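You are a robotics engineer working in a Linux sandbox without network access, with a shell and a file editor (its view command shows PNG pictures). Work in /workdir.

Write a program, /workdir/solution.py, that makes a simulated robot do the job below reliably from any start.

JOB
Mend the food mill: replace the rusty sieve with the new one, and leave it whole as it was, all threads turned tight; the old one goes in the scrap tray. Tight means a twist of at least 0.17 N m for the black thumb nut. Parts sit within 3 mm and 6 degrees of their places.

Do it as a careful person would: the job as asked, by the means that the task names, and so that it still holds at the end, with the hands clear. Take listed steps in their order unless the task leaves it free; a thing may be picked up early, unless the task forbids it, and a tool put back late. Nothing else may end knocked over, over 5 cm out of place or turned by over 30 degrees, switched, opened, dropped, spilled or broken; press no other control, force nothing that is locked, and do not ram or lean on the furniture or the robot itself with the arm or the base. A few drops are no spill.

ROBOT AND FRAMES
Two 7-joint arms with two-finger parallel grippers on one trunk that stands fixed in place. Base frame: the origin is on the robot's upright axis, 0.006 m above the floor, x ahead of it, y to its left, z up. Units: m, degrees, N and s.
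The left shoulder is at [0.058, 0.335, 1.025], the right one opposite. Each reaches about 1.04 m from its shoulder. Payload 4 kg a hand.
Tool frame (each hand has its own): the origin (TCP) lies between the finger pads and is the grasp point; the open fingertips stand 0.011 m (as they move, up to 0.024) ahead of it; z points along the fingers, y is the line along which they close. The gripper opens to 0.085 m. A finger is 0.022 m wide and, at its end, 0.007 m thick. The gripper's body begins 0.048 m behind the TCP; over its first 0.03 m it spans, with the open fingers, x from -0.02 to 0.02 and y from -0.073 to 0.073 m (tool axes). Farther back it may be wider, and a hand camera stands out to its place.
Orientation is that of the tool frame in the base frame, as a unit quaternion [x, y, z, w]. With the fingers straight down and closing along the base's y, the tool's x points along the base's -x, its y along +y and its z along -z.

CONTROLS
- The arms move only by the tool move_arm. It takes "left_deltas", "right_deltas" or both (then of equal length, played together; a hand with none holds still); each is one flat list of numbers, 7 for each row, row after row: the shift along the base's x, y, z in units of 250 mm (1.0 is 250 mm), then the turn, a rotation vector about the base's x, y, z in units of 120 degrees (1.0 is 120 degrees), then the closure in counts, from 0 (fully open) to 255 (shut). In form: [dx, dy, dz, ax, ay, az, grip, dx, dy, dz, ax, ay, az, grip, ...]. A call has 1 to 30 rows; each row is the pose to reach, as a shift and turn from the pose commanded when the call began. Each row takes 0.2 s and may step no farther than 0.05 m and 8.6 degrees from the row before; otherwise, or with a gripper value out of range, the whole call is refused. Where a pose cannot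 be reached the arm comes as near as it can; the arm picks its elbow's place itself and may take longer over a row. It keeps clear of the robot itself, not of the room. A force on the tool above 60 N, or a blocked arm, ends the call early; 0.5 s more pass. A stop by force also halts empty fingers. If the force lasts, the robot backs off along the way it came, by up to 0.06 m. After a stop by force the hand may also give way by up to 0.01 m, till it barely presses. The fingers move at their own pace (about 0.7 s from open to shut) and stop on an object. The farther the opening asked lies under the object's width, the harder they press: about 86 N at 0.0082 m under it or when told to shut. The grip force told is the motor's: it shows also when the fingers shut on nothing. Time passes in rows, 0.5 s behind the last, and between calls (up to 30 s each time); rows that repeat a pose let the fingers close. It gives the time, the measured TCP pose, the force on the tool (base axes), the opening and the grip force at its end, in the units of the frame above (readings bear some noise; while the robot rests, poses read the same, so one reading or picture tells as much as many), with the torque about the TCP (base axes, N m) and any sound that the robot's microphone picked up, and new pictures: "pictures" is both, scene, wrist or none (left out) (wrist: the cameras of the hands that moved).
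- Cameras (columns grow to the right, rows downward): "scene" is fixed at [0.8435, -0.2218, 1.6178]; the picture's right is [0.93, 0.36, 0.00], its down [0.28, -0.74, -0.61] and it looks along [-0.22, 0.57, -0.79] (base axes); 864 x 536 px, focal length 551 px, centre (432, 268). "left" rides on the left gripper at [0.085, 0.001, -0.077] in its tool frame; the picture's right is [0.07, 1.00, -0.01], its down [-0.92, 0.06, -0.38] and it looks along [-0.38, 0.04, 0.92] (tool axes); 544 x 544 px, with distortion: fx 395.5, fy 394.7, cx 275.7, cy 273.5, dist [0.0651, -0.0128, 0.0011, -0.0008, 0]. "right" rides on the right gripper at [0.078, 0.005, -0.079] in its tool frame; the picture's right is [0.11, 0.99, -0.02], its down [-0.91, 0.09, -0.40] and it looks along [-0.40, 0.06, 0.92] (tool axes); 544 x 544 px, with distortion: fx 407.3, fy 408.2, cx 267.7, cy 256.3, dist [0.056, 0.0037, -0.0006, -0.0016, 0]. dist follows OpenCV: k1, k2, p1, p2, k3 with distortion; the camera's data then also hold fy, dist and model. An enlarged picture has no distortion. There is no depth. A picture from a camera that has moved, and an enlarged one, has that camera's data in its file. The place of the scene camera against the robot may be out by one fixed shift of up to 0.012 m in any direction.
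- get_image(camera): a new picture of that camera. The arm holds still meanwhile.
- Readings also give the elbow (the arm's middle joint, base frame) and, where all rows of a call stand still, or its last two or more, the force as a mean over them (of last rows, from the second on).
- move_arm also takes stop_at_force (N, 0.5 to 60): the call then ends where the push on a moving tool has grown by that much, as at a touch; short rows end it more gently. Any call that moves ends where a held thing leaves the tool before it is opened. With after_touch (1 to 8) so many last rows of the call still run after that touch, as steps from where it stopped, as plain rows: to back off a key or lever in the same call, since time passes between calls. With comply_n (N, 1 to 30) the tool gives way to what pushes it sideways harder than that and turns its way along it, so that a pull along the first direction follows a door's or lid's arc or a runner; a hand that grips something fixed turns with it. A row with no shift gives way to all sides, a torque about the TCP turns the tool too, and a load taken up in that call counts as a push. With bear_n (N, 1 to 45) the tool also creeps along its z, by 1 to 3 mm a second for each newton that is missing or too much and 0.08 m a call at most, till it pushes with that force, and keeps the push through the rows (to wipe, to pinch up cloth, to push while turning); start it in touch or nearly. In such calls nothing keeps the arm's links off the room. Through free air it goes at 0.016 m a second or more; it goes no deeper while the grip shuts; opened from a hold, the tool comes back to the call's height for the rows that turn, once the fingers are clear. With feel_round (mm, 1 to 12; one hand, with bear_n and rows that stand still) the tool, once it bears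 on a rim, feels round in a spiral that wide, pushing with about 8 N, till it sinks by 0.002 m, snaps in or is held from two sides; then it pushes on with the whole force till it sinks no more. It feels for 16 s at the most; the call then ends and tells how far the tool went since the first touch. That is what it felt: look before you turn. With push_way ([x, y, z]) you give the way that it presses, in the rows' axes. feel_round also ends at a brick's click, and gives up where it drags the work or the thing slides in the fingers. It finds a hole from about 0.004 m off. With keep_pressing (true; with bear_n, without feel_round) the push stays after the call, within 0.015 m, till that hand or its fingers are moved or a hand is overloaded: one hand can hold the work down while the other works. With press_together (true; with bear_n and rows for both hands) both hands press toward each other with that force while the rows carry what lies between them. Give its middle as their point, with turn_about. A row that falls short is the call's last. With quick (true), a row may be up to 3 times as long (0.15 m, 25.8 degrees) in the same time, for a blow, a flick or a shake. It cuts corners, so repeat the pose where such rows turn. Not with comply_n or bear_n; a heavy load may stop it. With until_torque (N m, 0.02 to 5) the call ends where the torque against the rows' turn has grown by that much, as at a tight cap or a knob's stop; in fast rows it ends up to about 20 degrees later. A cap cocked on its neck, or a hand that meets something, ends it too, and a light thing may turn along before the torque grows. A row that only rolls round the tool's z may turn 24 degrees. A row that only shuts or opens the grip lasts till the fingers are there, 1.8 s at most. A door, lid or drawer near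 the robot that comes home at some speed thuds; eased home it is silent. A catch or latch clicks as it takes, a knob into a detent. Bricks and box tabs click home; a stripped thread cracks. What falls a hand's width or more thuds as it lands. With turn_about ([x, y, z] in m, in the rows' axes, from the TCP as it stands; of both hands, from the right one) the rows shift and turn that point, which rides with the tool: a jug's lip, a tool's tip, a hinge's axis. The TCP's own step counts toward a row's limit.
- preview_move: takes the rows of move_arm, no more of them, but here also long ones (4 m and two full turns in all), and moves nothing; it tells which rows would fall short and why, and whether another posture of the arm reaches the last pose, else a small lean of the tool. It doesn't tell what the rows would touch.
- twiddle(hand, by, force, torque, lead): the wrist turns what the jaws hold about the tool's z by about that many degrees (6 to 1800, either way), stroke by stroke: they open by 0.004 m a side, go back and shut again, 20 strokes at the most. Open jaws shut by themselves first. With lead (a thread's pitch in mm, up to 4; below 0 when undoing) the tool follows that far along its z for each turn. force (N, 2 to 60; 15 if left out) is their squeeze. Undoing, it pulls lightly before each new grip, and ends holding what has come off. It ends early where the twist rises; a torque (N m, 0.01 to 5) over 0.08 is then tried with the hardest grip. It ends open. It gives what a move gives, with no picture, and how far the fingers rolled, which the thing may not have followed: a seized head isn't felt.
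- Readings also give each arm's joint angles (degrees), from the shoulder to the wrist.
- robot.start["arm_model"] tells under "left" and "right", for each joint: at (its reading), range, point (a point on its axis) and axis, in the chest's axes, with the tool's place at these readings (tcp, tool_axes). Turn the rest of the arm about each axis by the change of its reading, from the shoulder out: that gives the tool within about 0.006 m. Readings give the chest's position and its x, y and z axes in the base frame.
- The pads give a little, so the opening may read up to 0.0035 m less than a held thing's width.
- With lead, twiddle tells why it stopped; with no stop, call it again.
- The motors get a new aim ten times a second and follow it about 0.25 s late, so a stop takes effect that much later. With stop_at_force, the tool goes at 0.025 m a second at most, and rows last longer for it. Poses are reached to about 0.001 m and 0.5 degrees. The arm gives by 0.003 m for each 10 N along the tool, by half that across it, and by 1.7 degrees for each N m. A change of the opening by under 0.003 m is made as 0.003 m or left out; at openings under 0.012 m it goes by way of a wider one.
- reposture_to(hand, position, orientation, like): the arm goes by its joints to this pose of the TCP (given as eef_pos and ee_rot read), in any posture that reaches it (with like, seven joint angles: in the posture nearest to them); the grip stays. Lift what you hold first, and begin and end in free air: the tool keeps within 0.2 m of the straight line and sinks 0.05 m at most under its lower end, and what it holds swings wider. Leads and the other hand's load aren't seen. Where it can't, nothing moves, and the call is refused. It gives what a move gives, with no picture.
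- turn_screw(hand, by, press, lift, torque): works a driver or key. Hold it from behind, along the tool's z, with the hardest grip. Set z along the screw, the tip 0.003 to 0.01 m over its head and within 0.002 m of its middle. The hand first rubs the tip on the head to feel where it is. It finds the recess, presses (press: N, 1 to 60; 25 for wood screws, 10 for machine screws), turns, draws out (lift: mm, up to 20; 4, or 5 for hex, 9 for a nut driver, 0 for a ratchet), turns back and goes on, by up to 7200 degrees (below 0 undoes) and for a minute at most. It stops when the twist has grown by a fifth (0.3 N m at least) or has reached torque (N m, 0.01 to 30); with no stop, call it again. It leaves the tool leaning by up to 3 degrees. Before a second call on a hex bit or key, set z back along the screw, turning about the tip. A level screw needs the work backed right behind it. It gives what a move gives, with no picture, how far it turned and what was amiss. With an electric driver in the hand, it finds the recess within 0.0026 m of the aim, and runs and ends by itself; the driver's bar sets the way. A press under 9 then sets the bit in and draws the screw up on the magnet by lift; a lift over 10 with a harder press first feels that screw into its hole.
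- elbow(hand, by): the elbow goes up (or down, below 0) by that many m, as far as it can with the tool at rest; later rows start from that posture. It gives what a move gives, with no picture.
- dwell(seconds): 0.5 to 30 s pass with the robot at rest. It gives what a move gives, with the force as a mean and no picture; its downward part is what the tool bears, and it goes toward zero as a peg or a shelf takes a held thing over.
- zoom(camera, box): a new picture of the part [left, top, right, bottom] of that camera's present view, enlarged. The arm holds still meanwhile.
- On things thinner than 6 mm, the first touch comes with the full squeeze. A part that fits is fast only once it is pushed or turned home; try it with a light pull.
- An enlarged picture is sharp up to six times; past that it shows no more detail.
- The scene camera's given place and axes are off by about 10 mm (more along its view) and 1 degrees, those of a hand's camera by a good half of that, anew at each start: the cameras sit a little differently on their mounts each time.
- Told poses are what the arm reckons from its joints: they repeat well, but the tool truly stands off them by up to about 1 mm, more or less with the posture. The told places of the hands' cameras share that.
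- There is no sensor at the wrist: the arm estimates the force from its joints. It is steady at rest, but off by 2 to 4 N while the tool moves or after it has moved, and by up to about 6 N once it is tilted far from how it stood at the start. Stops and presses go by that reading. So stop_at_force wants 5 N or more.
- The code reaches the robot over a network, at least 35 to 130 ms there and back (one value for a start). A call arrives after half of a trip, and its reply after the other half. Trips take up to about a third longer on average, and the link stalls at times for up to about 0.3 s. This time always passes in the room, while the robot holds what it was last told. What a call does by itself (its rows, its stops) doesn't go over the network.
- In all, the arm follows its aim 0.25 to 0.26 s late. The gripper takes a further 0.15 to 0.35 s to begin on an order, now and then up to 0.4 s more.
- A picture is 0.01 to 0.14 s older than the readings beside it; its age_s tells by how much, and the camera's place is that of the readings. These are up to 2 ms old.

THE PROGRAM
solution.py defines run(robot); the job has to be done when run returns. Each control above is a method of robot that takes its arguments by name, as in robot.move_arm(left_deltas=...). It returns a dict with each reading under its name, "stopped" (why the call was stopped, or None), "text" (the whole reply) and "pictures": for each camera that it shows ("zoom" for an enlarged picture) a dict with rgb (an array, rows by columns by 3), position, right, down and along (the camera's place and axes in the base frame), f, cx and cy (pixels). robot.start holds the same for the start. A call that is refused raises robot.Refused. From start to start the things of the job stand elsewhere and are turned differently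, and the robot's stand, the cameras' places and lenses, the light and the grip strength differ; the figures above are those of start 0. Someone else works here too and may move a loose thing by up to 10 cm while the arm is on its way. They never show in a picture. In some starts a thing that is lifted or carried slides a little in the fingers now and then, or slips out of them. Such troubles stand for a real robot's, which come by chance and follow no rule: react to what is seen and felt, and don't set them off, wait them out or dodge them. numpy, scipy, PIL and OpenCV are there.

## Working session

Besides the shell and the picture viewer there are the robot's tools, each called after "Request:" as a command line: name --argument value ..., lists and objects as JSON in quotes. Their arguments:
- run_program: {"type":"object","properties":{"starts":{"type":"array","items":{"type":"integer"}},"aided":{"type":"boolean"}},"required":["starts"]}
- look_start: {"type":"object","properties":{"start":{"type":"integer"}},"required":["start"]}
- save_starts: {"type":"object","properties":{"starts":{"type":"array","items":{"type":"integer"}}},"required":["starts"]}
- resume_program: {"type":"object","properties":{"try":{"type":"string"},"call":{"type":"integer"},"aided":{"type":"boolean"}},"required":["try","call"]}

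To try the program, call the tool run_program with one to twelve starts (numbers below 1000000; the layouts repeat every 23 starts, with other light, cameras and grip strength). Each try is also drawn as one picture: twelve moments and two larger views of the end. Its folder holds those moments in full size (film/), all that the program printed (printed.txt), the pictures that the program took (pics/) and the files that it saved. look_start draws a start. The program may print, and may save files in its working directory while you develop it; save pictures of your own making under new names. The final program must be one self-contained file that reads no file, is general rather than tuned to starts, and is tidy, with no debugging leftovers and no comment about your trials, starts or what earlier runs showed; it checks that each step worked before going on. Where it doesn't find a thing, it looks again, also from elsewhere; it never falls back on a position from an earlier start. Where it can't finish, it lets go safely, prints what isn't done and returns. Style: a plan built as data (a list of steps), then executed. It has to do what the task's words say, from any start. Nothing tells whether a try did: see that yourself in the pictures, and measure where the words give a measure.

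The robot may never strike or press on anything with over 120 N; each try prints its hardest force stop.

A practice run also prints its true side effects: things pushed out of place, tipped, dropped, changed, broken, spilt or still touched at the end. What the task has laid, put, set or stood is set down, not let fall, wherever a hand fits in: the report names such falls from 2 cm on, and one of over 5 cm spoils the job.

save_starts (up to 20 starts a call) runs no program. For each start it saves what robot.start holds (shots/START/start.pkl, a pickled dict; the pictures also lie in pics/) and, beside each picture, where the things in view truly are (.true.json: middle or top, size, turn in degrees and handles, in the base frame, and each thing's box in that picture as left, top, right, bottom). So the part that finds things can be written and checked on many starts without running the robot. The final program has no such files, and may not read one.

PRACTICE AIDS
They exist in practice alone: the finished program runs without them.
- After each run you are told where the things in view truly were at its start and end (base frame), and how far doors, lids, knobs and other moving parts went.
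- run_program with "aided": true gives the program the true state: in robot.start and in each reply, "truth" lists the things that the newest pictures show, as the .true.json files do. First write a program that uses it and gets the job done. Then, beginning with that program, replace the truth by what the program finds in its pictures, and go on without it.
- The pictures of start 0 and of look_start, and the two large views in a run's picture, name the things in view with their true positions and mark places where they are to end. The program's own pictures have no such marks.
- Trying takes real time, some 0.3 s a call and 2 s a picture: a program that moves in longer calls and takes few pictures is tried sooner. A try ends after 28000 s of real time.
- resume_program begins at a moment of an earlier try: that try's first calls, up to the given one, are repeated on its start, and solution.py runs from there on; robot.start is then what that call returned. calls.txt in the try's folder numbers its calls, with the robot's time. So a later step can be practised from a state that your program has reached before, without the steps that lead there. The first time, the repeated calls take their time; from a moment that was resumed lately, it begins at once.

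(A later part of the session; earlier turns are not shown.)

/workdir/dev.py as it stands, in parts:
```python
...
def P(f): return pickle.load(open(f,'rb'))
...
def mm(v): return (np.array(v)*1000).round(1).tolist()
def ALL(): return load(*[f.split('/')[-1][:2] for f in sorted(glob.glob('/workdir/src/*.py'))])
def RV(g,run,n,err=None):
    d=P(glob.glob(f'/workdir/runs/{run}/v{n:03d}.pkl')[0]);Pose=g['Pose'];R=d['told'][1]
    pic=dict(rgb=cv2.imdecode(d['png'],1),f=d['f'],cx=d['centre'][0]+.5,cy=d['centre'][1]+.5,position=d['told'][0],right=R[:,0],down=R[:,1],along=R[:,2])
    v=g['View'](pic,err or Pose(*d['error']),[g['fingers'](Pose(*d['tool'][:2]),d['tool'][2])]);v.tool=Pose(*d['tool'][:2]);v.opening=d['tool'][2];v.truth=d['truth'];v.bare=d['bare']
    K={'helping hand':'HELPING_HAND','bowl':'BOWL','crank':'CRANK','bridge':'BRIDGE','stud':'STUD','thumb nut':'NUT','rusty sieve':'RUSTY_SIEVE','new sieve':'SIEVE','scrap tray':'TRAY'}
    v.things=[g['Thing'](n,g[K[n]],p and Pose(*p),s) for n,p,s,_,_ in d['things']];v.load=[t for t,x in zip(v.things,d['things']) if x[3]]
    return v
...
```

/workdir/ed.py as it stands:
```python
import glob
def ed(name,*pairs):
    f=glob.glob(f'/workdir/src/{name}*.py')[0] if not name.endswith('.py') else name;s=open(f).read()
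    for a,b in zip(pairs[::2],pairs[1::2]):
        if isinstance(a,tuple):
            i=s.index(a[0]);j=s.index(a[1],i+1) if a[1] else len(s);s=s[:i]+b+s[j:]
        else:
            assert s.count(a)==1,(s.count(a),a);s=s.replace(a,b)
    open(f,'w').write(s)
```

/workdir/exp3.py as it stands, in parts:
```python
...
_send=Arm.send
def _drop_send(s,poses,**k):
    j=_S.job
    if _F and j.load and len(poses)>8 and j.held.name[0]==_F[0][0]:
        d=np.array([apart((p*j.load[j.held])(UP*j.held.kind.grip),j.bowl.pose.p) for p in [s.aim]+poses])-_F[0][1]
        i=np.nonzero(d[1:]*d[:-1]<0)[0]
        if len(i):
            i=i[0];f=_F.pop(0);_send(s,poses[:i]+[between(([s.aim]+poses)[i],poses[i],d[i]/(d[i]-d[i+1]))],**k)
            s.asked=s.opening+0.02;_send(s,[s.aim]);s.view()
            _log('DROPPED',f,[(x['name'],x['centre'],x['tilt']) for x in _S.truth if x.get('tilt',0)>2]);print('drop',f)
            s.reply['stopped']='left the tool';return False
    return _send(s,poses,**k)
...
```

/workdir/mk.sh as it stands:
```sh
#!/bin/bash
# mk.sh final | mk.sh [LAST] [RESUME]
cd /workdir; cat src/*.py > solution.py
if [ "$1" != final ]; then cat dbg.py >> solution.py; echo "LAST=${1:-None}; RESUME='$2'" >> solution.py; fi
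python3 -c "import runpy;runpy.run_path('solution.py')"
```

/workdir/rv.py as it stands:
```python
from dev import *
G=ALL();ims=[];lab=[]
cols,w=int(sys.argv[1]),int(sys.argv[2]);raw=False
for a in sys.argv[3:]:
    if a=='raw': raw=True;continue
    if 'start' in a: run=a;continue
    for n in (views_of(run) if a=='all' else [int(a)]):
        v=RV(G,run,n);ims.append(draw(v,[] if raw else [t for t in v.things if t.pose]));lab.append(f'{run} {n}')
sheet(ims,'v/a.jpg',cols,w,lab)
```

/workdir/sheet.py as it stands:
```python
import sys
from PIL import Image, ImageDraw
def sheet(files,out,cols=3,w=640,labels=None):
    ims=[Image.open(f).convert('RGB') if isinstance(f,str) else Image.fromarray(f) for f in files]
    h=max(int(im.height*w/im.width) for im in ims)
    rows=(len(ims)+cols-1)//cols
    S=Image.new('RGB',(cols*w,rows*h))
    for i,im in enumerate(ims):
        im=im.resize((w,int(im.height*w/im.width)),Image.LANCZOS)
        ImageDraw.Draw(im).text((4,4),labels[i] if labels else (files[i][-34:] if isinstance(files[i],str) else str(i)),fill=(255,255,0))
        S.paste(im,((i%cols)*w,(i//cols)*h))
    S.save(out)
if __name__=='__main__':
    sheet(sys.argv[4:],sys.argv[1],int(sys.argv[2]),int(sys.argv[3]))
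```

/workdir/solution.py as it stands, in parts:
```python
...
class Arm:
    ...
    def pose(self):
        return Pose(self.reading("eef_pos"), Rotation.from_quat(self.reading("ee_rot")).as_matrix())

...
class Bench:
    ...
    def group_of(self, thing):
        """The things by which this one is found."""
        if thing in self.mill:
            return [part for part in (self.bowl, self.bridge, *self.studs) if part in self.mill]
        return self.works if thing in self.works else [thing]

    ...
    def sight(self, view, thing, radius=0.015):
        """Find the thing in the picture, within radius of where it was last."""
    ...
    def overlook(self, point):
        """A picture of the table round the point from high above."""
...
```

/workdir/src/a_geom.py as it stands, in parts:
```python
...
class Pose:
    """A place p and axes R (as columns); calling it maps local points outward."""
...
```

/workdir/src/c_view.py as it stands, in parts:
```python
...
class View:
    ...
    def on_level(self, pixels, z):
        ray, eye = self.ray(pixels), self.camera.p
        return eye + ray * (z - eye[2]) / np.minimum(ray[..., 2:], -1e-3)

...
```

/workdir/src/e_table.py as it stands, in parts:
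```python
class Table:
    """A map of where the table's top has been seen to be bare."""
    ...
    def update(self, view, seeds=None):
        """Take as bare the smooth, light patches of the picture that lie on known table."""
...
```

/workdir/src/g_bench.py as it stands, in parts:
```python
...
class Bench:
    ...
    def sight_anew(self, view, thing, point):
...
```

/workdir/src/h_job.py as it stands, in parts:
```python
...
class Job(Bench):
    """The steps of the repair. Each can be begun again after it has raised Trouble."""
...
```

```bash
cd /workdir; sed -n '/DROPPED (.t., 0.125/,$p' runs/047_start128/log.txt | cut -c1-150 | grep -v "^.*view$" | grep -v "seen stud" | sed 's/_drop_send//' | sed -n 6,50p
```

```text
298 631      1 l p(455.6 644.3 912.6) e(0.0 -0.7 -0.2) r0.2 F[0, 1, 0] Tz0.06 w35.2 g0 j[-24, 34, 24, 87, -15, 62, -41]
299 633      1 l p(455.6 644.4 912.6) e(0.0 -0.6 -0.2) r0.2 F[0, 1, 0] Tz0.06 w85.2 g0 j[-24, 34, 24, 87, -15, 62, -41]
300 635      9 l p(439.1 643.9 1058.7) e(0.3 -0.7 0.3) r0.2 F[-1, 2, -2] Tz-0.21 w85.2 g0 j[-27, 10, 16, 97, -5, 51, 6]
301 635   NOT SIGHTED thumb nut
302 644      5 l p(525.3 750.9 1057.8) e(0.3 -0.5 -0.6) r0.3 F[0, 2, -1] Tz0.00 w85.2 g0 j[-33, 29, 17, 71, -11, 60, 8]
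303 644   NOT SIGHTED thumb nut
304 663      9 l p(682.1 479.1 1058.1) e(0.6 -0.5 -0.3) r0.2 F[0, 2, 1] Tz-0.10 w85.2 g0 j[-10, 30, 8, 68, -6, 60, 5]
305 663   seen thumb nut (875.4 671.3 737.4) yaw 140.2 tilt 90.0 size 0.948 share 0.56 err(376.1 -94.6 3.4) true yaw -44.0 tilt 0
306 681      1 l p(681.5 479.1 1058.0) e(0.0 -0.5 -0.4) r0.2 F[0, 1, 0] Tz-0.03 w35.2 g0 j[-10, 30, 8, 68, -6, 60, 5]
306 681 TROUBLE the thumb nut is out of reach
307 682      1 l p(681.5 479.1 1058.0) e(0.0 -0.5 -0.4) r0.2 F[0, 1, 0] Tz-0.03 w44.8 g0 j[-10, 30, 8, 68, -6, 60, 5]
307 682 STEP 13 screw the second thumb nut tight real 441
308 683      1 l p(681.5 479.1 1058.0) e(0.0 -0.5 -0.4) r0.2 F[0, 1, 0] Tz-0.03 w34.8 g0 j[-10, 30, 8, 68, -6, 60, 5]
309 685      1 l p(681.5 479.1 1058.0) e(0.0 -0.5 -0.4) r0.2 F[-1, 1, 0] Tz-0.02 w85.2 g0 j[-10, 30, 8, 68, -6, 60, 5]
310 687      6 l p(805.5 652.8 1050.6) e(-0.3 -0.3 -0.4) r0.3 F[-2, 1, -2] Tz-0.14 w85.2 g0 j[-21, 53, 10, 30, -10, 66, 4]
311 687   seen thumb nut (927.5 691.8 737.4) yaw -55.7 tilt 90.0 size 0.948 share 0.51 err(440.9 -88.1 3.4) true yaw -44.0 tilt 0
312 695      1 l p(805.9 652.5 1050.5) e(0.1 -0.6 -0.5) r0.2 F[-1, 2, -1] Tz-0.18 w35.6 g0 j[-21, 53, 10, 30, -10, 65, 4]
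312 695 TROUBLE the thumb nut is out of reach
313 696      1 l p(805.9 652.6 1050.5) e(0.1 -0.5 -0.5) r0.2 F[-1, 2, -1] Tz-0.20 w44.8 g0 j[-21, 53, 10, 30, -10, 65, 4]
313 696 STEP 13 screw the second thumb nut tight real 471
314 698      1 l p(805.9 652.5 1050.5) e(0.1 -0.6 -0.5) r0.2 F[-1, 2, -1] Tz-0.19 w34.8 g0 j[-21, 53, 10, 30, -10, 65, 4]
315 699      1 l p(805.9 652.6 1050.5) e(0.1 -0.5 -0.5) r0.2 F[-1, 2, -1] Tz-0.20 w84.8 g0 j[-21, 53, 10, 30, -10, 65, 4]
316 700      2 l p(832.2 662.5 1042.8) e(0.2 -0.4 -0.8) r0.2 F[-2, 1, -2] Tz-0.19 w84.8 g0 j[-21, 54, 10, 33, -10, 57, 4]
317 700   seen thumb nut (910.1 685.9 737.4) yaw 37.8 tilt 90.0 size 0.948 share 0.53 err(423.9 -93.6 3.4) true yaw -44.0 tilt 0
318 708      1 l p(832.3 662.5 1042.8) e(0.3 -0.4 -0.8) r0.0 F[-1, 0, -2] Tz-0.01 w35.6 g0 j[-21, 54, 10, 33, -10, 57, 4]
318 708 TROUBLE the thumb nut is out of reach
319 710      1 l p(832.2 662.5 1042.8) e(0.2 -0.4 -0.8) r0.0 F[-1, 0, -2] Tz0.00 w44.8 g0 j[-21, 54, 10, 33, -10, 57, 4]
319 710 STEP 13 screw the second thumb nut tight real 500
320 711      1 l p(832.2 662.5 1042.8) e(0.2 -0.4 -0.8) r0.0 F[-2, 0, -2] Tz-0.01 w35.6 g0 j[-21, 54, 10, 33, -10, 57, 4]
321 712      1 l p(832.3 662.5 1042.8) e(0.3 -0.4 -0.8) r0.0 F[-1, 0, -2] Tz-0.01 w85.2 g0 j[-21, 54, 10, 33, -10, 57, 4]
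322 713      2 l p(824.9 661.2 1046.4) e(-0.0 0.0 -0.4) r0.3 F[0, 2, -2] Tz-0.26 w85.2 g0 j[-22, 54, 10, 30, -10, 60, 4]
323 713   seen thumb nut (914.5 685.1 737.4) yaw -56.6 tilt 90.0 size 0.948 share 0.51 err(427.7 -94.8 3.4) true yaw -44.0 tilt 0
324 721      1 l p(825.5 660.6 1046.5) e(0.6 -0.6 -0.3) r0.5 F[-1, 2, -1] Tz-0.25 w35.2 g1 j[-21, 54, 10, 30, -10, 60, 3]
324 721 TROUBLE the thumb nut is out of reach
325 722      1 l p(825.5 660.6 1046.4) e(0.6 -0.6 -0.4) r0.5 F[-1, 2, -1] Tz-0.25 w45.2 g0 j[-21, 54, 10, 30, -10, 60, 3]
326 724      1 r p(420.5 434.3 807.0) e(0.3 0.4 0.4) r0.2 F[1, -2, -1] Tz0.56 w48.8 g0 j[94, 75, 38, 75, -41, -22, -10]
327 728      17 r p(212.6 -37.1 1025.5) e(0.7 -0.1 0.5) r0.3 F[2, 0, 0] Tz0.00 w48.8 g0 j[95, 4, 36, 107, -3, 70, 4]
328 729      1 l p(825.5 660.4 1046.3) e(0.6 -0.8 -0.5) r0.5 F[-1, 3, -1] Tz-0.28 w85.2 g0 j[-21, 54, 10, 30, -10, 60, 3]
329 732      9 l p(523.9 557.7 1057.8) e(-0.6 -0.3 -0.6) r0.2 F[-1, 1, -1] Tz-0.12 w85.2 g0 j[-18, 14, 11, 93, -4, 52, 5]
330 732 END real 534
```

```bash
cd /workdir && python3 rv.py 3 500 raw 047_start128 301 303 305; cat src/e_table.py
```

```text
class Table:
    """A map of where the table's top has been seen to be bare."""

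    CELL = 0.005

    def __init__(self, middle):
        offsets = steps_within(0.8, self.CELL)
        self.cells = middle + np.dstack([*np.meshgrid(offsets, offsets, indexing="ij"),
                                         np.zeros((len(offsets),) * 2)])
        self.height, self.bare = middle[2], np.zeros(self.cells.shape[:2], bool)

    def update(self, view, seeds=None):
        """Take as bare the smooth, light patches of the picture that lie on known table."""
        slope = np.linalg.norm(np.dstack(view.slopes), axis=2)
        sharp = cv2.morphologyEx(slope, cv2.MORPH_TOPHAT, np.ones((9, 9)))
        pixels, known = view.project(self.cells), self.bare if seeds is None else seeds
        light = np.exp(view.tones).mean(2) - 60
        usual = view.sample(light, pixels[known], 0)
        if not usual.any():
            return
        smooth = (sharp < 0.006 + 2.5 * view.grain) & (light > 0.35 * np.median(usual[usual > 0]))
        cores, count = ndimage.label(cv2.erode((smooth & ~view.covered).astype(np.uint8), disc(4)))
        labels = view.sample(cv2.dilate(cores.astype(np.int16), disc(5)), pixels, -1)
        seen = labels >= 0
        votes = np.bincount(labels[known & (labels > 0)], minlength=count + 1)
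        sizes = np.bincount(labels[seen], minlength=count + 1)
        table = votes > (np.maximum(0.4 * sizes, 20) if seeds is None else votes.max() - 1)
        self.bare[seen] = table[labels[seen]]

    def depth(self, region, points):
        """How deep these points lie within a region of the map."""
        index = np.round((points - self.cells[0, 0])[..., :2] / self.CELL).astype(int)
        rows, columns = np.moveaxis(np.clip(index, 0, len(region) - 1), -1, 0)
        return ndimage.distance_transform_edt(region)[rows, columns] * self.CELL

    def margin(self, points):
        """How far the table is bare round these points."""
        return self.depth(self.bare, points)

    def inland(self, point):
        """How far from the table's edge the mill stands at this point."""
        top = np.vstack([self.cells[self.bare], point + ring(0.1, 0)])
        return -(ConvexHull(top[:, :2]).equations @ (*point[:2], 1)).max()

    def beyond(self, view):
        """The pixels that are far from any bare part of the table."""
        pixels = np.dstack(np.indices(view.rgb.shape[:2])[::-1])
        return self.depth(~self.bare, view.on_level(pixels, self.height)) > 0.05
```

View /workdir/v/a.jpg

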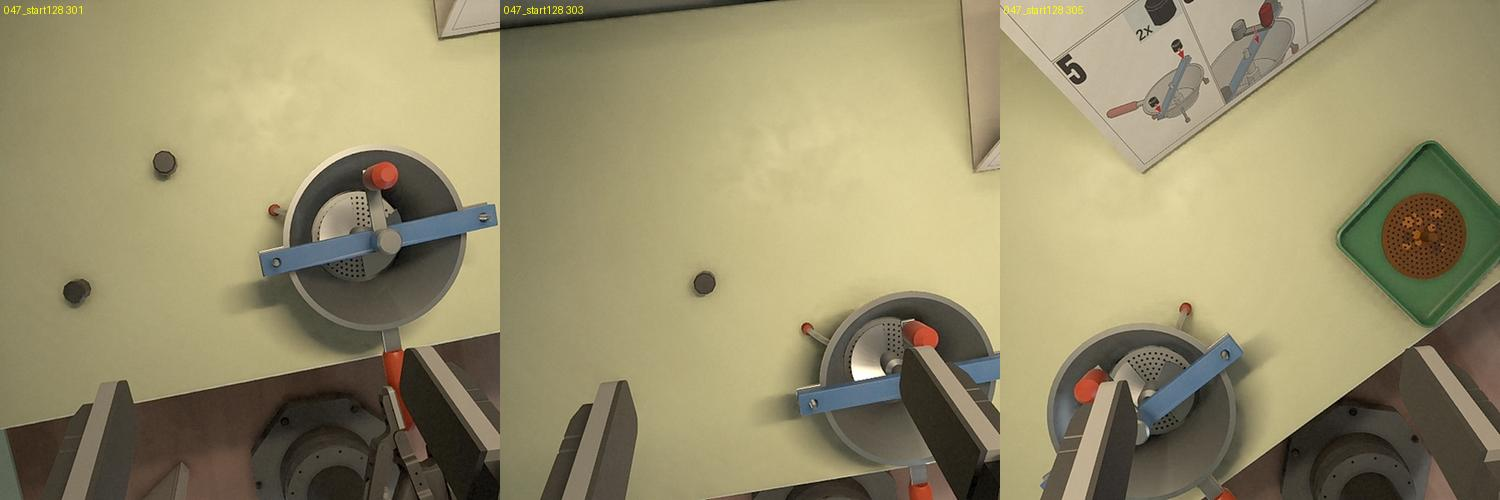

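```bash
cd /workdir && python3 - <<'E'
from ed import ed
ed('g_','''        if thing.pose and self.sight(self.overlook(self.group_of(thing)[0].pose.p), thing, 0.16):
            return
''','''        if thing.pose:
            view = self.overlook(self.group_of(thing)[0].pose.p)
            if self.sight(view, thing, 0.16) or self.sight(view, thing, 0.3):
                return
''')
E
./mk.sh None; cp -r src src_048; tail -2 solution.py
```

```text
    _log('END real %.0f'%(time.time()-t0))
LAST=None; RESUME=''
```

Request:
run_program --starts '[138,139,140,141,142,143,144,153,154,155,156,160]'

```text
start 138: the program ran to its end; ended at 818 s after 343 calls; force stops 0; side effects: none; picture: runs/048_start138/film.png
truly, at the start (base frame, m): food mill bowl middle [0.586, 0.601, 0.761], turned -56.0 degrees; new sieve middle [0.718, 0.376, 0.725], turned 21.0 degrees; mill paddle middle [0.617, 0.557, 0.774], turned -56.0 degrees; blue mill bridge middle [0.616, 0.557, 0.793], turned -56.0 degrees; black thumb nut middle [0.536, 0.502, 0.807], turned -56.0 degrees; black thumb nut middle [0.697, 0.611, 0.808], turned 162.0 degrees; mill crank middle [0.632, 0.533, 0.819], turned -56.0 degrees; rusty sieve middle [0.616, 0.557, 0.744], turned -56.0 degrees; scrap top [0.864, 0.178, 0.718], turned -36.0 degrees; tablecloth clip middle [0.636, -0.12, 0.736], turned 39.0 degrees
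truly, at the end (base frame, m): food mill bowl middle [0.587, 0.6, 0.761], turned -55.0 degrees; new sieve middle [0.616, 0.556, 0.744], turned -57.0 degrees; mill paddle middle [0.616, 0.555, 0.774], turned -58.0 degrees; blue mill bridge middle [0.617, 0.555, 0.793], turned -55.0 degrees; black thumb nut middle [0.537, 0.5, 0.807], turned 84.0 degrees; black thumb nut middle [0.697, 0.611, 0.807], turned 63.0 degrees; mill crank middle [0.631, 0.532, 0.819], turned -58.0 degrees; rusty sieve middle [0.864, 0.179, 0.73], turned 9.0 degrees; scrap top [0.864, 0.177, 0.718], turned -36.0 degrees
The mill is mended.

start 139: the program ran to its end; ended at 760 s after 331 calls; force stops 0; side effects: none; picture: runs/048_start139/film.png
truly, at the start (base frame, m): food mill bowl middle [0.547, 0.594, 0.761], turned -48.0 degrees; new sieve middle [0.675, 0.381, 0.725], turned -42.0 degrees; mill paddle middle [0.583, 0.553, 0.775], turned -48.0 degrees; blue mill bridge middle [0.583, 0.553, 0.795], turned -48.0 degrees; black thumb nut middle [0.508, 0.486, 0.811], turned -171.0 degrees; black thumb nut middle [0.658, 0.62, 0.81], turned -76.0 degrees; mill crank middle [0.602, 0.532, 0.822], turned -48.0 degrees; rusty sieve middle [0.583, 0.553, 0.744], turned -48.0 degrees; scrap top [0.834, 0.31, 0.717], turned -55.0 degrees
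truly, at the end (base frame, m): food mill bowl middle [0.54, 0.599, 0.761], turned -48.0 degrees; new sieve middle [0.575, 0.559, 0.744], turned -114.0 degrees; mill paddle middle [0.576, 0.559, 0.775], turned -47.0 degrees; blue mill bridge middle [0.576, 0.558, 0.795], turned -47.0 degrees; black thumb nut middle [0.502, 0.491, 0.809], turned 141.0 degrees; black thumb nut middle [0.651, 0.627, 0.809], turned -118.0 degrees; mill crank middle [0.595, 0.538, 0.822], turned -47.0 degrees; rusty sieve middle [0.834, 0.311, 0.729], turned 16.0 degrees; scrap top [0.834, 0.31, 0.717], turned -55.0 degrees
The mill is mended.

start 140: the program did not end by itself; ended at 70 s after 24 calls; force stops 0; side effects: fm bowl hangs over the edge; picture: runs/048_start140/film.png
truly, at the start (base frame, m): food mill bowl middle [0.671, 0.415, 0.761], turned -92.0 degrees; new sieve middle [0.865, 0.238, 0.724], turned 147.0 degrees; mill paddle middle [0.669, 0.359, 0.776], turned -92.0 degrees; blue mill bridge middle [0.669, 0.359, 0.796], turned -92.0 degrees; black thumb nut middle [0.567, 0.363, 0.811], turned -46.0 degrees; black thumb nut middle [0.771, 0.355, 0.81], turned 37.0 degrees; mill crank middle [0.668, 0.33, 0.822], turned -92.0 degrees; rusty sieve middle [0.669, 0.359, 0.744], turned -92.0 degrees; scrap top [0.9, 0.091, 0.716], turned -75.0 degrees; tablecloth clip middle [0.64, -0.218, 0.735], turned 32.0 degrees; magazine middle [0.777, -0.504, 0.788], turned 26.0 degrees; magazine middle [0.778, -0.491, 0.778], turned 45.0 degrees; magazine middle [0.781, -0.511, 0.798], turned 29.0 degrees; magazine middle [0.779, -0.491, 0.768], turned 20.0 degrees; magazine middle [0.79, -0.505, 0.758], turned 24.0 degrees
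truly, at the end (base frame, m): food mill bowl middle [0.627, 0.338, 0.761], turned 27.0 degrees; new sieve middle [0.865, 0.238, 0.724], turned 147.0 degrees; mill paddle middle [0.677, 0.364, 0.776], turned 27.0 degrees; blue mill bridge middle [0.677, 0.363, 0.796], turned 28.0 degrees; black thumb nut middle [0.724, 0.273, 0.811], turned 73.0 degrees; black thumb nut middle [0.63, 0.455, 0.81], turned 156.0 degrees; mill crank middle [0.703, 0.377, 0.822], turned 27.0 degrees; rusty sieve middle [0.677, 0.364, 0.744], turned 27.0 degrees; scrap top [0.9, 0.091, 0.716], turned -75.0 degrees; leaflet middle [1.088, 0.307, 0.855], turned -58.0 degrees; scrap tray middle [0.9, 0.091, 0.723], turned -75.0 degrees

start 141: the program ran to its end; ended at 917 s after 380 calls; force stops 0; side effects: none; picture: runs/048_start141/film.png
truly, at the start (base frame, m): food mill bowl middle [0.519, 0.642, 0.775], turned -51.0 degrees; new sieve middle [0.715, 0.417, 0.74], turned -41.0 degrees; mill paddle middle [0.553, 0.6, 0.789], turned -51.0 degrees; blue mill bridge middle [0.553, 0.6, 0.808], turned -51.0 degrees; black thumb nut middle [0.476, 0.539, 0.822], turned -51.0 degrees; black thumb nut middle [0.629, 0.661, 0.823], turned -112.0 degrees; mill crank middle [0.57, 0.578, 0.834], turned -51.0 degrees; rusty sieve middle [0.553, 0.6, 0.759], turned -51.0 degrees; scrap top [0.818, 0.312, 0.733], turned -51.0 degrees; tablecloth clip middle [0.665, -0.03, 0.751], turned 50.0 degrees
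truly, at the end (base frame, m): food mill bowl middle [0.516, 0.642, 0.775], turned -50.0 degrees; new sieve middle [0.55, 0.602, 0.759], turned -117.0 degrees; mill paddle middle [0.55, 0.601, 0.789], turned -51.0 degrees; blue mill bridge middle [0.55, 0.601, 0.808], turned -50.0 degrees; black thumb nut middle [0.476, 0.537, 0.822], turned 135.0 degrees; black thumb nut middle [0.625, 0.664, 0.822], turned -62.0 degrees; mill crank middle [0.567, 0.579, 0.834], turned -51.0 degrees; rusty sieve middle [0.819, 0.311, 0.744], turned 17.0 degrees; scrap top [0.818, 0.312, 0.733], turned -51.0 degrees
The mill is mended.

start 142: the program ran to its end; ended at 773 s after 327 calls; force stops 0; side effects: none; picture: runs/048_start142/film.png
truly, at the start (base frame, m): food mill bowl middle [0.64, 0.483, 0.765], turned -38.0 degrees; new sieve middle [0.834, 0.307, 0.728], turned 34.0 degrees; mill paddle middle [0.684, 0.449, 0.779], turned -38.0 degrees; blue mill bridge middle [0.684, 0.449, 0.798], turned -38.0 degrees; black thumb nut middle [0.621, 0.37, 0.814], turned 24.0 degrees; black thumb nut middle [0.746, 0.528, 0.813], turned 83.0 degrees; mill crank middle [0.707, 0.431, 0.825], turned -38.0 degrees; rusty sieve middle [0.684, 0.449, 0.747], turned -38.0 degrees; scrap top [0.93, 0.048, 0.721], turned -68.0 degrees; tablecloth clip middle [0.668, -0.227, 0.739], turned 32.0 degrees; magazine middle [0.804, -0.501, 0.782], turned 45.0 degrees; magazine middle [0.803, -0.514, 0.792], turned 26.0 degrees; magazine middle [0.807, -0.521, 0.802], turned 29.0 degrees; magazine middle [0.805, -0.501, 0.772], turned 19.0 degrees; magazine middle [0.816, -0.515, 0.762], turned 23.0 degrees
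truly, at the end (base frame, m): food mill bowl middle [0.633, 0.481, 0.765], turned -37.0 degrees; new sieve middle [0.678, 0.449, 0.747], turned -23.0 degrees; mill paddle middle [0.678, 0.448, 0.779], turned -37.0 degrees; blue mill bridge middle [0.677, 0.448, 0.798], turned -37.0 degrees; black thumb nut middle [0.617, 0.367, 0.813], turned 141.0 degrees; black thumb nut middle [0.738, 0.529, 0.813], turned 84.0 degrees; mill crank middle [0.701, 0.431, 0.825], turned -37.0 degrees; rusty sieve middle [0.93, 0.049, 0.732], turned 2.0 degrees; scrap top [0.93, 0.048, 0.721], turned -68.0 degrees
The mill is mended.

start 143: the program ran to its end; ended at 861 s after 355 calls; force stops 0; side effects: none; picture: runs/048_start143/film.png
truly, at the start (base frame, m): food mill bowl middle [0.565, 0.65, 0.768], turned -60.0 degrees; new sieve middle [0.854, 0.436, 0.732], turned -70.0 degrees; mill paddle middle [0.591, 0.603, 0.781], turned -60.0 degrees; blue mill bridge middle [0.591, 0.603, 0.8], turned -60.0 degrees; black thumb nut middle [0.506, 0.555, 0.815], turned 169.0 degrees; black thumb nut middle [0.676, 0.652, 0.815], turned -113.0 degrees; mill crank middle [0.605, 0.579, 0.826], turned -60.0 degrees; rusty sieve middle [0.591, 0.603, 0.751], turned -60.0 degrees; scrap top [0.905, 0.285, 0.725], turned -40.0 degrees
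truly, at the end (base frame, m): food mill bowl middle [0.562, 0.65, 0.768], turned -60.0 degrees; new sieve middle [0.588, 0.604, 0.751], turned -155.0 degrees; mill paddle middle [0.588, 0.604, 0.781], turned -60.0 degrees; blue mill bridge middle [0.588, 0.604, 0.8], turned -60.0 degrees; black thumb nut middle [0.505, 0.554, 0.814], turned 86.0 degrees; black thumb nut middle [0.674, 0.654, 0.814], turned 144.0 degrees; mill crank middle [0.601, 0.58, 0.826], turned -60.0 degrees; rusty sieve middle [0.905, 0.284, 0.736], turned 14.0 degrees; scrap top [0.905, 0.285, 0.725], turned -40.0 degrees
The mill is mended.

start 144: the program ran to its end; ended at 791 s after 336 calls; force stops 0; side effects: none; picture: runs/048_start144/film.png
truly, at the start (base frame, m): food mill bowl middle [0.589, 0.639, 0.759], turned -63.0 degrees; new sieve middle [0.785, 0.361, 0.722], turned -153.0 degrees; mill paddle middle [0.614, 0.589, 0.773], turned -63.0 degrees; blue mill bridge middle [0.614, 0.59, 0.793], turned -63.0 degrees; black thumb nut middle [0.523, 0.544, 0.808], turned 130.0 degrees; black thumb nut middle [0.705, 0.635, 0.808], turned 178.0 degrees; mill crank middle [0.627, 0.563, 0.819], turned -63.0 degrees; rusty sieve middle [0.614, 0.59, 0.741], turned -63.0 degrees; scrap top [0.89, 0.175, 0.714], turned -57.0 degrees; tablecloth clip middle [0.687, -0.137, 0.732], turned 40.0 degrees; magazine middle [0.864, -0.4, 0.785], turned 34.0 degrees; magazine middle [0.869, -0.407, 0.795], turned 38.0 degrees; magazine middle [0.863, -0.387, 0.775], turned 53.0 degrees; magazine middle [0.864, -0.387, 0.765], turned 28.0 degrees; magazine middle [0.877, -0.399, 0.755], turned 32.0 degrees
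truly, at the end (base frame, m): food mill bowl middle [0.587, 0.641, 0.759], turned -63.0 degrees; new sieve middle [0.61, 0.591, 0.741], turned 123.0 degrees; mill paddle middle [0.611, 0.59, 0.773], turned -64.0 degrees; blue mill bridge middle [0.611, 0.59, 0.793], turned -63.0 degrees; black thumb nut middle [0.521, 0.545, 0.807], turned 130.0 degrees; black thumb nut middle [0.703, 0.637, 0.807], turned 143.0 degrees; mill crank middle [0.624, 0.564, 0.819], turned -64.0 degrees; rusty sieve middle [0.89, 0.176, 0.726], turned 7.0 degrees; scrap top [0.89, 0.175, 0.714], turned -57.0 degrees
The mill is mended.

start 153: the program ran to its end; ended at 765 s after 324 calls; force stops 0; side effects: none; picture: runs/048_start153/film.png
truly, at the start (base frame, m): food mill bowl middle [0.553, 0.522, 0.764], turned -69.0 degrees; new sieve middle [0.728, 0.333, 0.728], turned -150.0 degrees; mill paddle middle [0.572, 0.471, 0.778], turned -69.0 degrees; blue mill bridge middle [0.572, 0.471, 0.797], turned -69.0 degrees; black thumb nut middle [0.479, 0.436, 0.811], turned -69.0 degrees; black thumb nut middle [0.665, 0.507, 0.812], turned -129.0 degrees; mill crank middle [0.582, 0.445, 0.823], turned -69.0 degrees; rusty sieve middle [0.572, 0.471, 0.747], turned -69.0 degrees; scrap top [0.818, 0.204, 0.721], turned -48.0 degrees; tablecloth clip middle [0.62, -0.126, 0.739], turned 41.0 degrees
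truly, at the end (base frame, m): food mill bowl middle [0.549, 0.525, 0.764], turned -69.0 degrees; new sieve middle [0.568, 0.475, 0.747], turned 119.0 degrees; mill paddle middle [0.569, 0.474, 0.778], turned -70.0 degrees; blue mill bridge middle [0.569, 0.474, 0.797], turned -69.0 degrees; black thumb nut middle [0.477, 0.438, 0.811], turned -52.0 degrees; black thumb nut middle [0.662, 0.51, 0.811], turned -6.0 degrees; mill crank middle [0.578, 0.447, 0.823], turned -70.0 degrees; rusty sieve middle [0.819, 0.202, 0.732], turned 13.0 degrees; scrap top [0.818, 0.204, 0.721], turned -48.0 degrees
The mill is mended.

start 154: the program ran to its end; ended at 843 s after 351 calls; force stops 0; side effects: none; picture: runs/048_start154/film.png
truly, at the start (base frame, m): food mill bowl middle [0.636, 0.603, 0.778], turned -67.0 degrees; new sieve middle [0.764, 0.371, 0.741], turned 19.0 degrees; mill paddle middle [0.658, 0.552, 0.792], turned -67.0 degrees; blue mill bridge middle [0.658, 0.552, 0.812], turned -67.0 degrees; black thumb nut middle [0.564, 0.511, 0.827], turned -67.0 degrees; black thumb nut middle [0.752, 0.592, 0.829], turned -74.0 degrees; mill crank middle [0.67, 0.525, 0.839], turned -67.0 degrees; rusty sieve middle [0.658, 0.552, 0.76], turned -67.0 degrees; scrap top [0.948, 0.149, 0.733], turned -41.0 degrees; tablecloth clip middle [0.71, -0.142, 0.751], turned 38.0 degrees
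truly, at the end (base frame, m): food mill bowl middle [0.633, 0.606, 0.778], turned -66.0 degrees; new sieve middle [0.654, 0.555, 0.76], turned -70.0 degrees; mill paddle middle [0.654, 0.554, 0.792], turned -67.0 degrees; blue mill bridge middle [0.654, 0.555, 0.812], turned -66.0 degrees; black thumb nut middle [0.561, 0.514, 0.827], turned 108.0 degrees; black thumb nut middle [0.749, 0.596, 0.827], turned 93.0 degrees; mill crank middle [0.666, 0.528, 0.839], turned -67.0 degrees; rusty sieve middle [0.947, 0.15, 0.744], turned 4.0 degrees; scrap top [0.948, 0.149, 0.733], turned -41.0 degrees
The mill is mended.

start 155: the program ran to its end; ended at 892 s after 377 calls; force stops 0; side effects: none; picture: runs/048_start155/film.png
truly, at the start (base frame, m): food mill bowl middle [0.702, -0.395, 0.766], turned -126.0 degrees; new sieve middle [0.359, -0.778, 0.729], turned -70.0 degrees; mill paddle middle [0.669, -0.442, 0.781], turned -126.0 degrees; blue mill bridge middle [0.669, -0.442, 0.801], turned -126.0 degrees; black thumb nut middle [0.584, -0.381, 0.817], turned -126.0 degrees; black thumb nut middle [0.753, -0.503, 0.817], turned -31.0 degrees; mill crank middle [0.651, -0.466, 0.829], turned -126.0 degrees; rusty sieve middle [0.669, -0.442, 0.749], turned -126.0 degrees; scrap top [0.459, -0.569, 0.721], turned -125.0 degrees; scrap tray middle [0.459, -0.569, 0.728], turned -125.0 degrees
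truly, at the end (base frame, m): food mill bowl middle [0.7, -0.4, 0.766], turned -126.0 degrees; new sieve middle [0.666, -0.445, 0.749], turned -116.0 degrees; mill paddle middle [0.667, -0.445, 0.781], turned -126.0 degrees; blue mill bridge middle [0.667, -0.446, 0.801], turned -126.0 degrees; black thumb nut middle [0.582, -0.385, 0.816], turned 98.0 degrees; black thumb nut middle [0.751, -0.507, 0.817], turned -58.0 degrees; mill crank middle [0.649, -0.469, 0.829], turned -126.0 degrees; rusty sieve middle [0.456, -0.568, 0.733], turned -55.0 degrees; scrap top [0.459, -0.569, 0.721], turned -125.0 degrees; scrap tray middle [0.459, -0.569, 0.728], turned -125.0 degrees
The mill is mended.

start 156: the program ran to its end; ended at 847 s after 352 calls; force stops 0; side effects: none; picture: runs/048_start156/film.png
truly, at the start (base frame, m): food mill bowl middle [0.651, -0.322, 0.763], turned -93.0 degrees; new sieve middle [0.516, -0.602, 0.728], turned -98.0 degrees; mill paddle middle [0.648, -0.375, 0.777], turned -93.0 degrees; blue mill bridge middle [0.648, -0.375, 0.796], turned -93.0 degrees; black thumb nut middle [0.551, -0.37, 0.811], turned 139.0 degrees; black thumb nut middle [0.745, -0.38, 0.81], turned -93.0 degrees; mill crank middle [0.646, -0.403, 0.821], turned -93.0 degrees; rusty sieve middle [0.648, -0.375, 0.747], turned -93.0 degrees; scrap top [0.432, -0.761, 0.721], turned -139.0 degrees
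truly, at the end (base frame, m): food mill bowl middle [0.65, -0.323, 0.763], turned -92.0 degrees; new sieve middle [0.647, -0.375, 0.747], turned -134.0 degrees; mill paddle middle [0.647, -0.376, 0.777], turned -92.0 degrees; blue mill bridge middle [0.647, -0.376, 0.796], turned -93.0 degrees; black thumb nut middle [0.55, -0.372, 0.81], turned 42.0 degrees; black thumb nut middle [0.745, -0.38, 0.81], turned -11.0 degrees; mill crank middle [0.646, -0.404, 0.821], turned -92.0 degrees; rusty sieve middle [0.433, -0.761, 0.732], turned -70.0 degrees; scrap top [0.432, -0.761, 0.721], turned -139.0 degrees
The mill is mended.

start 160: the program ran to its end; ended at 781 s after 342 calls; force stops 0; side effects: none; picture: runs/048_start160/film.png
truly, at the start (base frame, m): food mill bowl middle [0.519, 0.638, 0.763], turned -56.0 degrees; new sieve middle [0.608, 0.393, 0.725], turned -70.0 degrees; mill paddle middle [0.551, 0.59, 0.777], turned -56.0 degrees; blue mill bridge middle [0.551, 0.591, 0.797], turned -56.0 degrees; black thumb nut middle [0.465, 0.532, 0.812], turned -56.0 degrees; black thumb nut middle [0.638, 0.649, 0.814], turned 46.0 degrees; mill crank middle [0.568, 0.566, 0.825], turned -56.0 degrees; rusty sieve middle [0.551, 0.591, 0.745], turned -56.0 degrees; scrap top [0.807, 0.363, 0.717], turned -29.0 degrees; tablecloth clip middle [0.645, -0.016, 0.735], turned 51.0 degrees
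truly, at the end (base frame, m): food mill bowl middle [0.518, 0.637, 0.763], turned -56.0 degrees; new sieve middle [0.55, 0.59, 0.745], turned -149.0 degrees; mill paddle middle [0.55, 0.589, 0.777], turned -56.0 degrees; blue mill bridge middle [0.55, 0.589, 0.797], turned -56.0 degrees; black thumb nut middle [0.464, 0.531, 0.812], turned -35.0 degrees; black thumb nut middle [0.637, 0.649, 0.812], turned -55.0 degrees; mill crank middle [0.567, 0.565, 0.825], turned -56.0 degrees; rusty sieve middle [0.808, 0.363, 0.729], turned 21.0 degrees; scrap top [0.807, 0.363, 0.717], turned -29.0 degrees; leaflet middle [0.896, 0.619, 0.836], turned -40.0 degrees
The mill is mended.
```

```bash
cd /workdir && python3 sm.py 048; tail -8 runs/048_start140/log.txt | cut -c1-200; cat runs/048_start140/printed.txt | tail; tail -4 runs/048_start140/calls.txt | cut -c1-200; ls runs/048_start140; free -m; dmesg 2>/dev/null | tail -3; cat /sys/fs/cgroup/memory.max /sys/fs/cgroup/memory.events 2>/dev/null
```

```text
048_start138 tw .00 .01 0.04 .50 | 0.03 0.03 .02 .55 | h 0.3---+ -0.7----+ 0.2 -1.3 F5@71l/s4 ev  low 184r.56
048_start139 tw .02 .14 .02 .26 0.05 .75 | 0.07 0.09 0.03 .34 | h 0.6---+ 1.0--+ 0.2 -1.6 F6@109l/s5 ev  low 
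048_start140 tw  h  F3@23l/s2 ev  low 
048_start141 tw .07 0.03 .01 .01 0.02 .26 .15 .11 .51 | .00 0.11 0.01 0.15 0.19 .49 | h 0.4----+ -0.5------+ -1.5 -1.6 F7@58l/s4 ev  low 
048_start142 tw 0.01 .06 .28 .64 | .05 0.11 .52 | h -0.0---+ 0.9---+ -1.2 -1.3 F7@65l/s4 ev  low 
048_start143 tw .02 .02 .00 0.04 .46 | 0.02 .02 0.15 0.02 .33 | h 0.7-----+ 0.4----+ -0.1 -1.7 F7@312l/s14 ev  low 
048_start144 tw .06 0.02 .40 | 0.01 .11 .00 .34 | h -0.3---+ 2.2------+ -0.0 0.1 F6@106l/s5 ev  low 96b.51
048_start153 tw 0.06 .00 0.01 .31 | .02 .00 .34 | h 0.5--+ -0.1---+ 0.0 -1.2 F8@207r/s12 ev  low 
048_start154 tw 0.08 0.07 .01 0.04 .41 | .04 0.01 0.07 0.07 .42 | h 1.7----+ 0.1-----+ 0.0 -1.4 F6@134l/s5 ev  low 
048_start155 tw .23 .06 0.02 .11 0.01 0.10 0.16 .01 .62 | .08 .01 .01 .30 | h 0.7-----+ -0.0-----+ -0.1 -0.4 F7@140r/s5 ev  low 
048_start156 tw 0.01 0.07 0.07 .47 | 0.01 0.01 .01 .45 | h -0.3----+ 1.0-----+ 0.1 -1.2 F13@150r/s5 ev  low 
048_start160 tw .01 .01 .39 | .01 .00 0.01 .00 0.03 .13 .10 .26 .47 | h 1.0--+ -0.3---+ -1.4 0.3 F7@205r/s12 ev  low 
20 62   view
20 62   seen bowl (677.1 362.9 712.5) yaw 27.5 tilt 0.0 size 0.969 share 0.92
20 62   seen bridge (677.2 362.8 712.4) yaw 27.8 tilt 0.0 size 0.969 share 0.92
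20 62 STEP 2 find the new sieve and the scrap tray real 71
21 64     grip 1 l p(701.5 315.7 890.7) e(0.5 0.3 -0.1) r0.1 F[0, 1, 0] Tz0.02 w84.8 g0 j[17, 57, 45, 52, -37, 82, -101]
22 66     elbow 0 l p(701.6 315.7 891.0) e(0.0 0.0 0.0) r0.0 F[-1, 2, 0] Tz-0.01 w84.8 g0 j[9, 54, 21, 52, -17, 77, -111]
23 70     move 16 l p(779.6 314.1 1055.6) e(0.1 0.0 0.0) r0.3 F[0, 2, -2] Tz-0.10 w84.8 g0 j[2, 44, 0, 44, 0, 71, -1]
24 70   view
21 64.1 s move_arm
22 65.8 s elbow
23 69.7 s move_arm
24 69.8 s zoom
calls.txt
film
film.png
log.txt
pics
printed.txt
solution.py
state1.pkl
state2.pkl
v004.pkl
v006.pkl
v008.pkl
v010.pkl
v013.pkl
v020.pkl
v024.pkl
               total        used        free      shared  buff/cache   available
Mem:            3983         365        2859          13         987        3618
Swap:              0           0           0
```

```bash
cd /workdir && cat > t28.py <<'E'
from dev import *
import resource,time,faulthandler
faulthandler.enable()
G=ALL();globals().update(G)
def mem(): return resource.getrusage(resource.RUSAGE_SELF).ru_maxrss//1024
run=sys.argv[1];n=int(sys.argv[2])
v=RV(G,run,n);d=P(f'runs/{run}/state2.pkl')
class R: start=d['start']
j=Job(R);j.arm=j.arms[0]
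for t,x in zip(j.things,d['things']): t.pose=x[1] and Pose(*x[1]);t.size=x[2]
j.table=Table(np.zeros(3));j.table.cells,j.table.bare,j.table.height=d['table']
print('start',mem(),v.rgb.shape);t=time.time()
j.table.update(v);print('upd',mem(),time.time()-t)
point=v.on_level(v.centre,j.table.height)
for th in (j.new,j.tray):
    print(th.name,j.sight_anew(v,th,point),th.pose and mm(th.pose.p),mem(),time.time()-t)
E
timeout 500 python3 t28.py 048_start140 24; ls -la --time-style=full-iso runs/048_start140 | cut -c24-
```

```text
start 113 (544, 544, 3)
upd 142 0.057259559631347656
new sieve True [864.5, 236.9, 712.5] 275 1.0776824951171875
scrap tray False None 275 1.0791676044464111

ent    4096 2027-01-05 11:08:19.624192996 +0000 .
ent    4096 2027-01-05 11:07:25.584191021 +0000 ..
ent     436 1970-01-01 00:00:00.000000000 +0000 calls.txt
ent    4096 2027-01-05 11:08:19.612192996 +0000 film
ent 1237319 1970-01-01 00:00:00.000000000 +0000 film.png
ent    2815 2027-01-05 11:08:08.908192604 +0000 log.txt
ent    4096 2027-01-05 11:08:08.871522895 +0000 pics
ent       0 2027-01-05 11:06:51.350036415 +0000 printed.txt
ent   88677 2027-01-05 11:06:50.869250434 +0000 solution.py
ent 5751791 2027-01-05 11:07:37.784191467 +0000 state1.pkl
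ent 5752134 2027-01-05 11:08:04.282470558 +0000 state2.pkl
ent  339949 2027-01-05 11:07:07.359905531 +0000 v004.pkl
ent  354734 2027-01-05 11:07:15.306491647 +0000 v006.pkl
ent  332601 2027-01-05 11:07:21.560325615 +0000 v008.pkl
ent  318903 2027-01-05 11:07:28.160191115 +0000 v010.pkl
ent  344348 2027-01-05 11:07:42.045767734 +0000 v013.pkl
ent  366784 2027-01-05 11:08:01.628192338 +0000 v020.pkl
ent  382089 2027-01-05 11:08:08.936455121 +0000 v024.pkl
```

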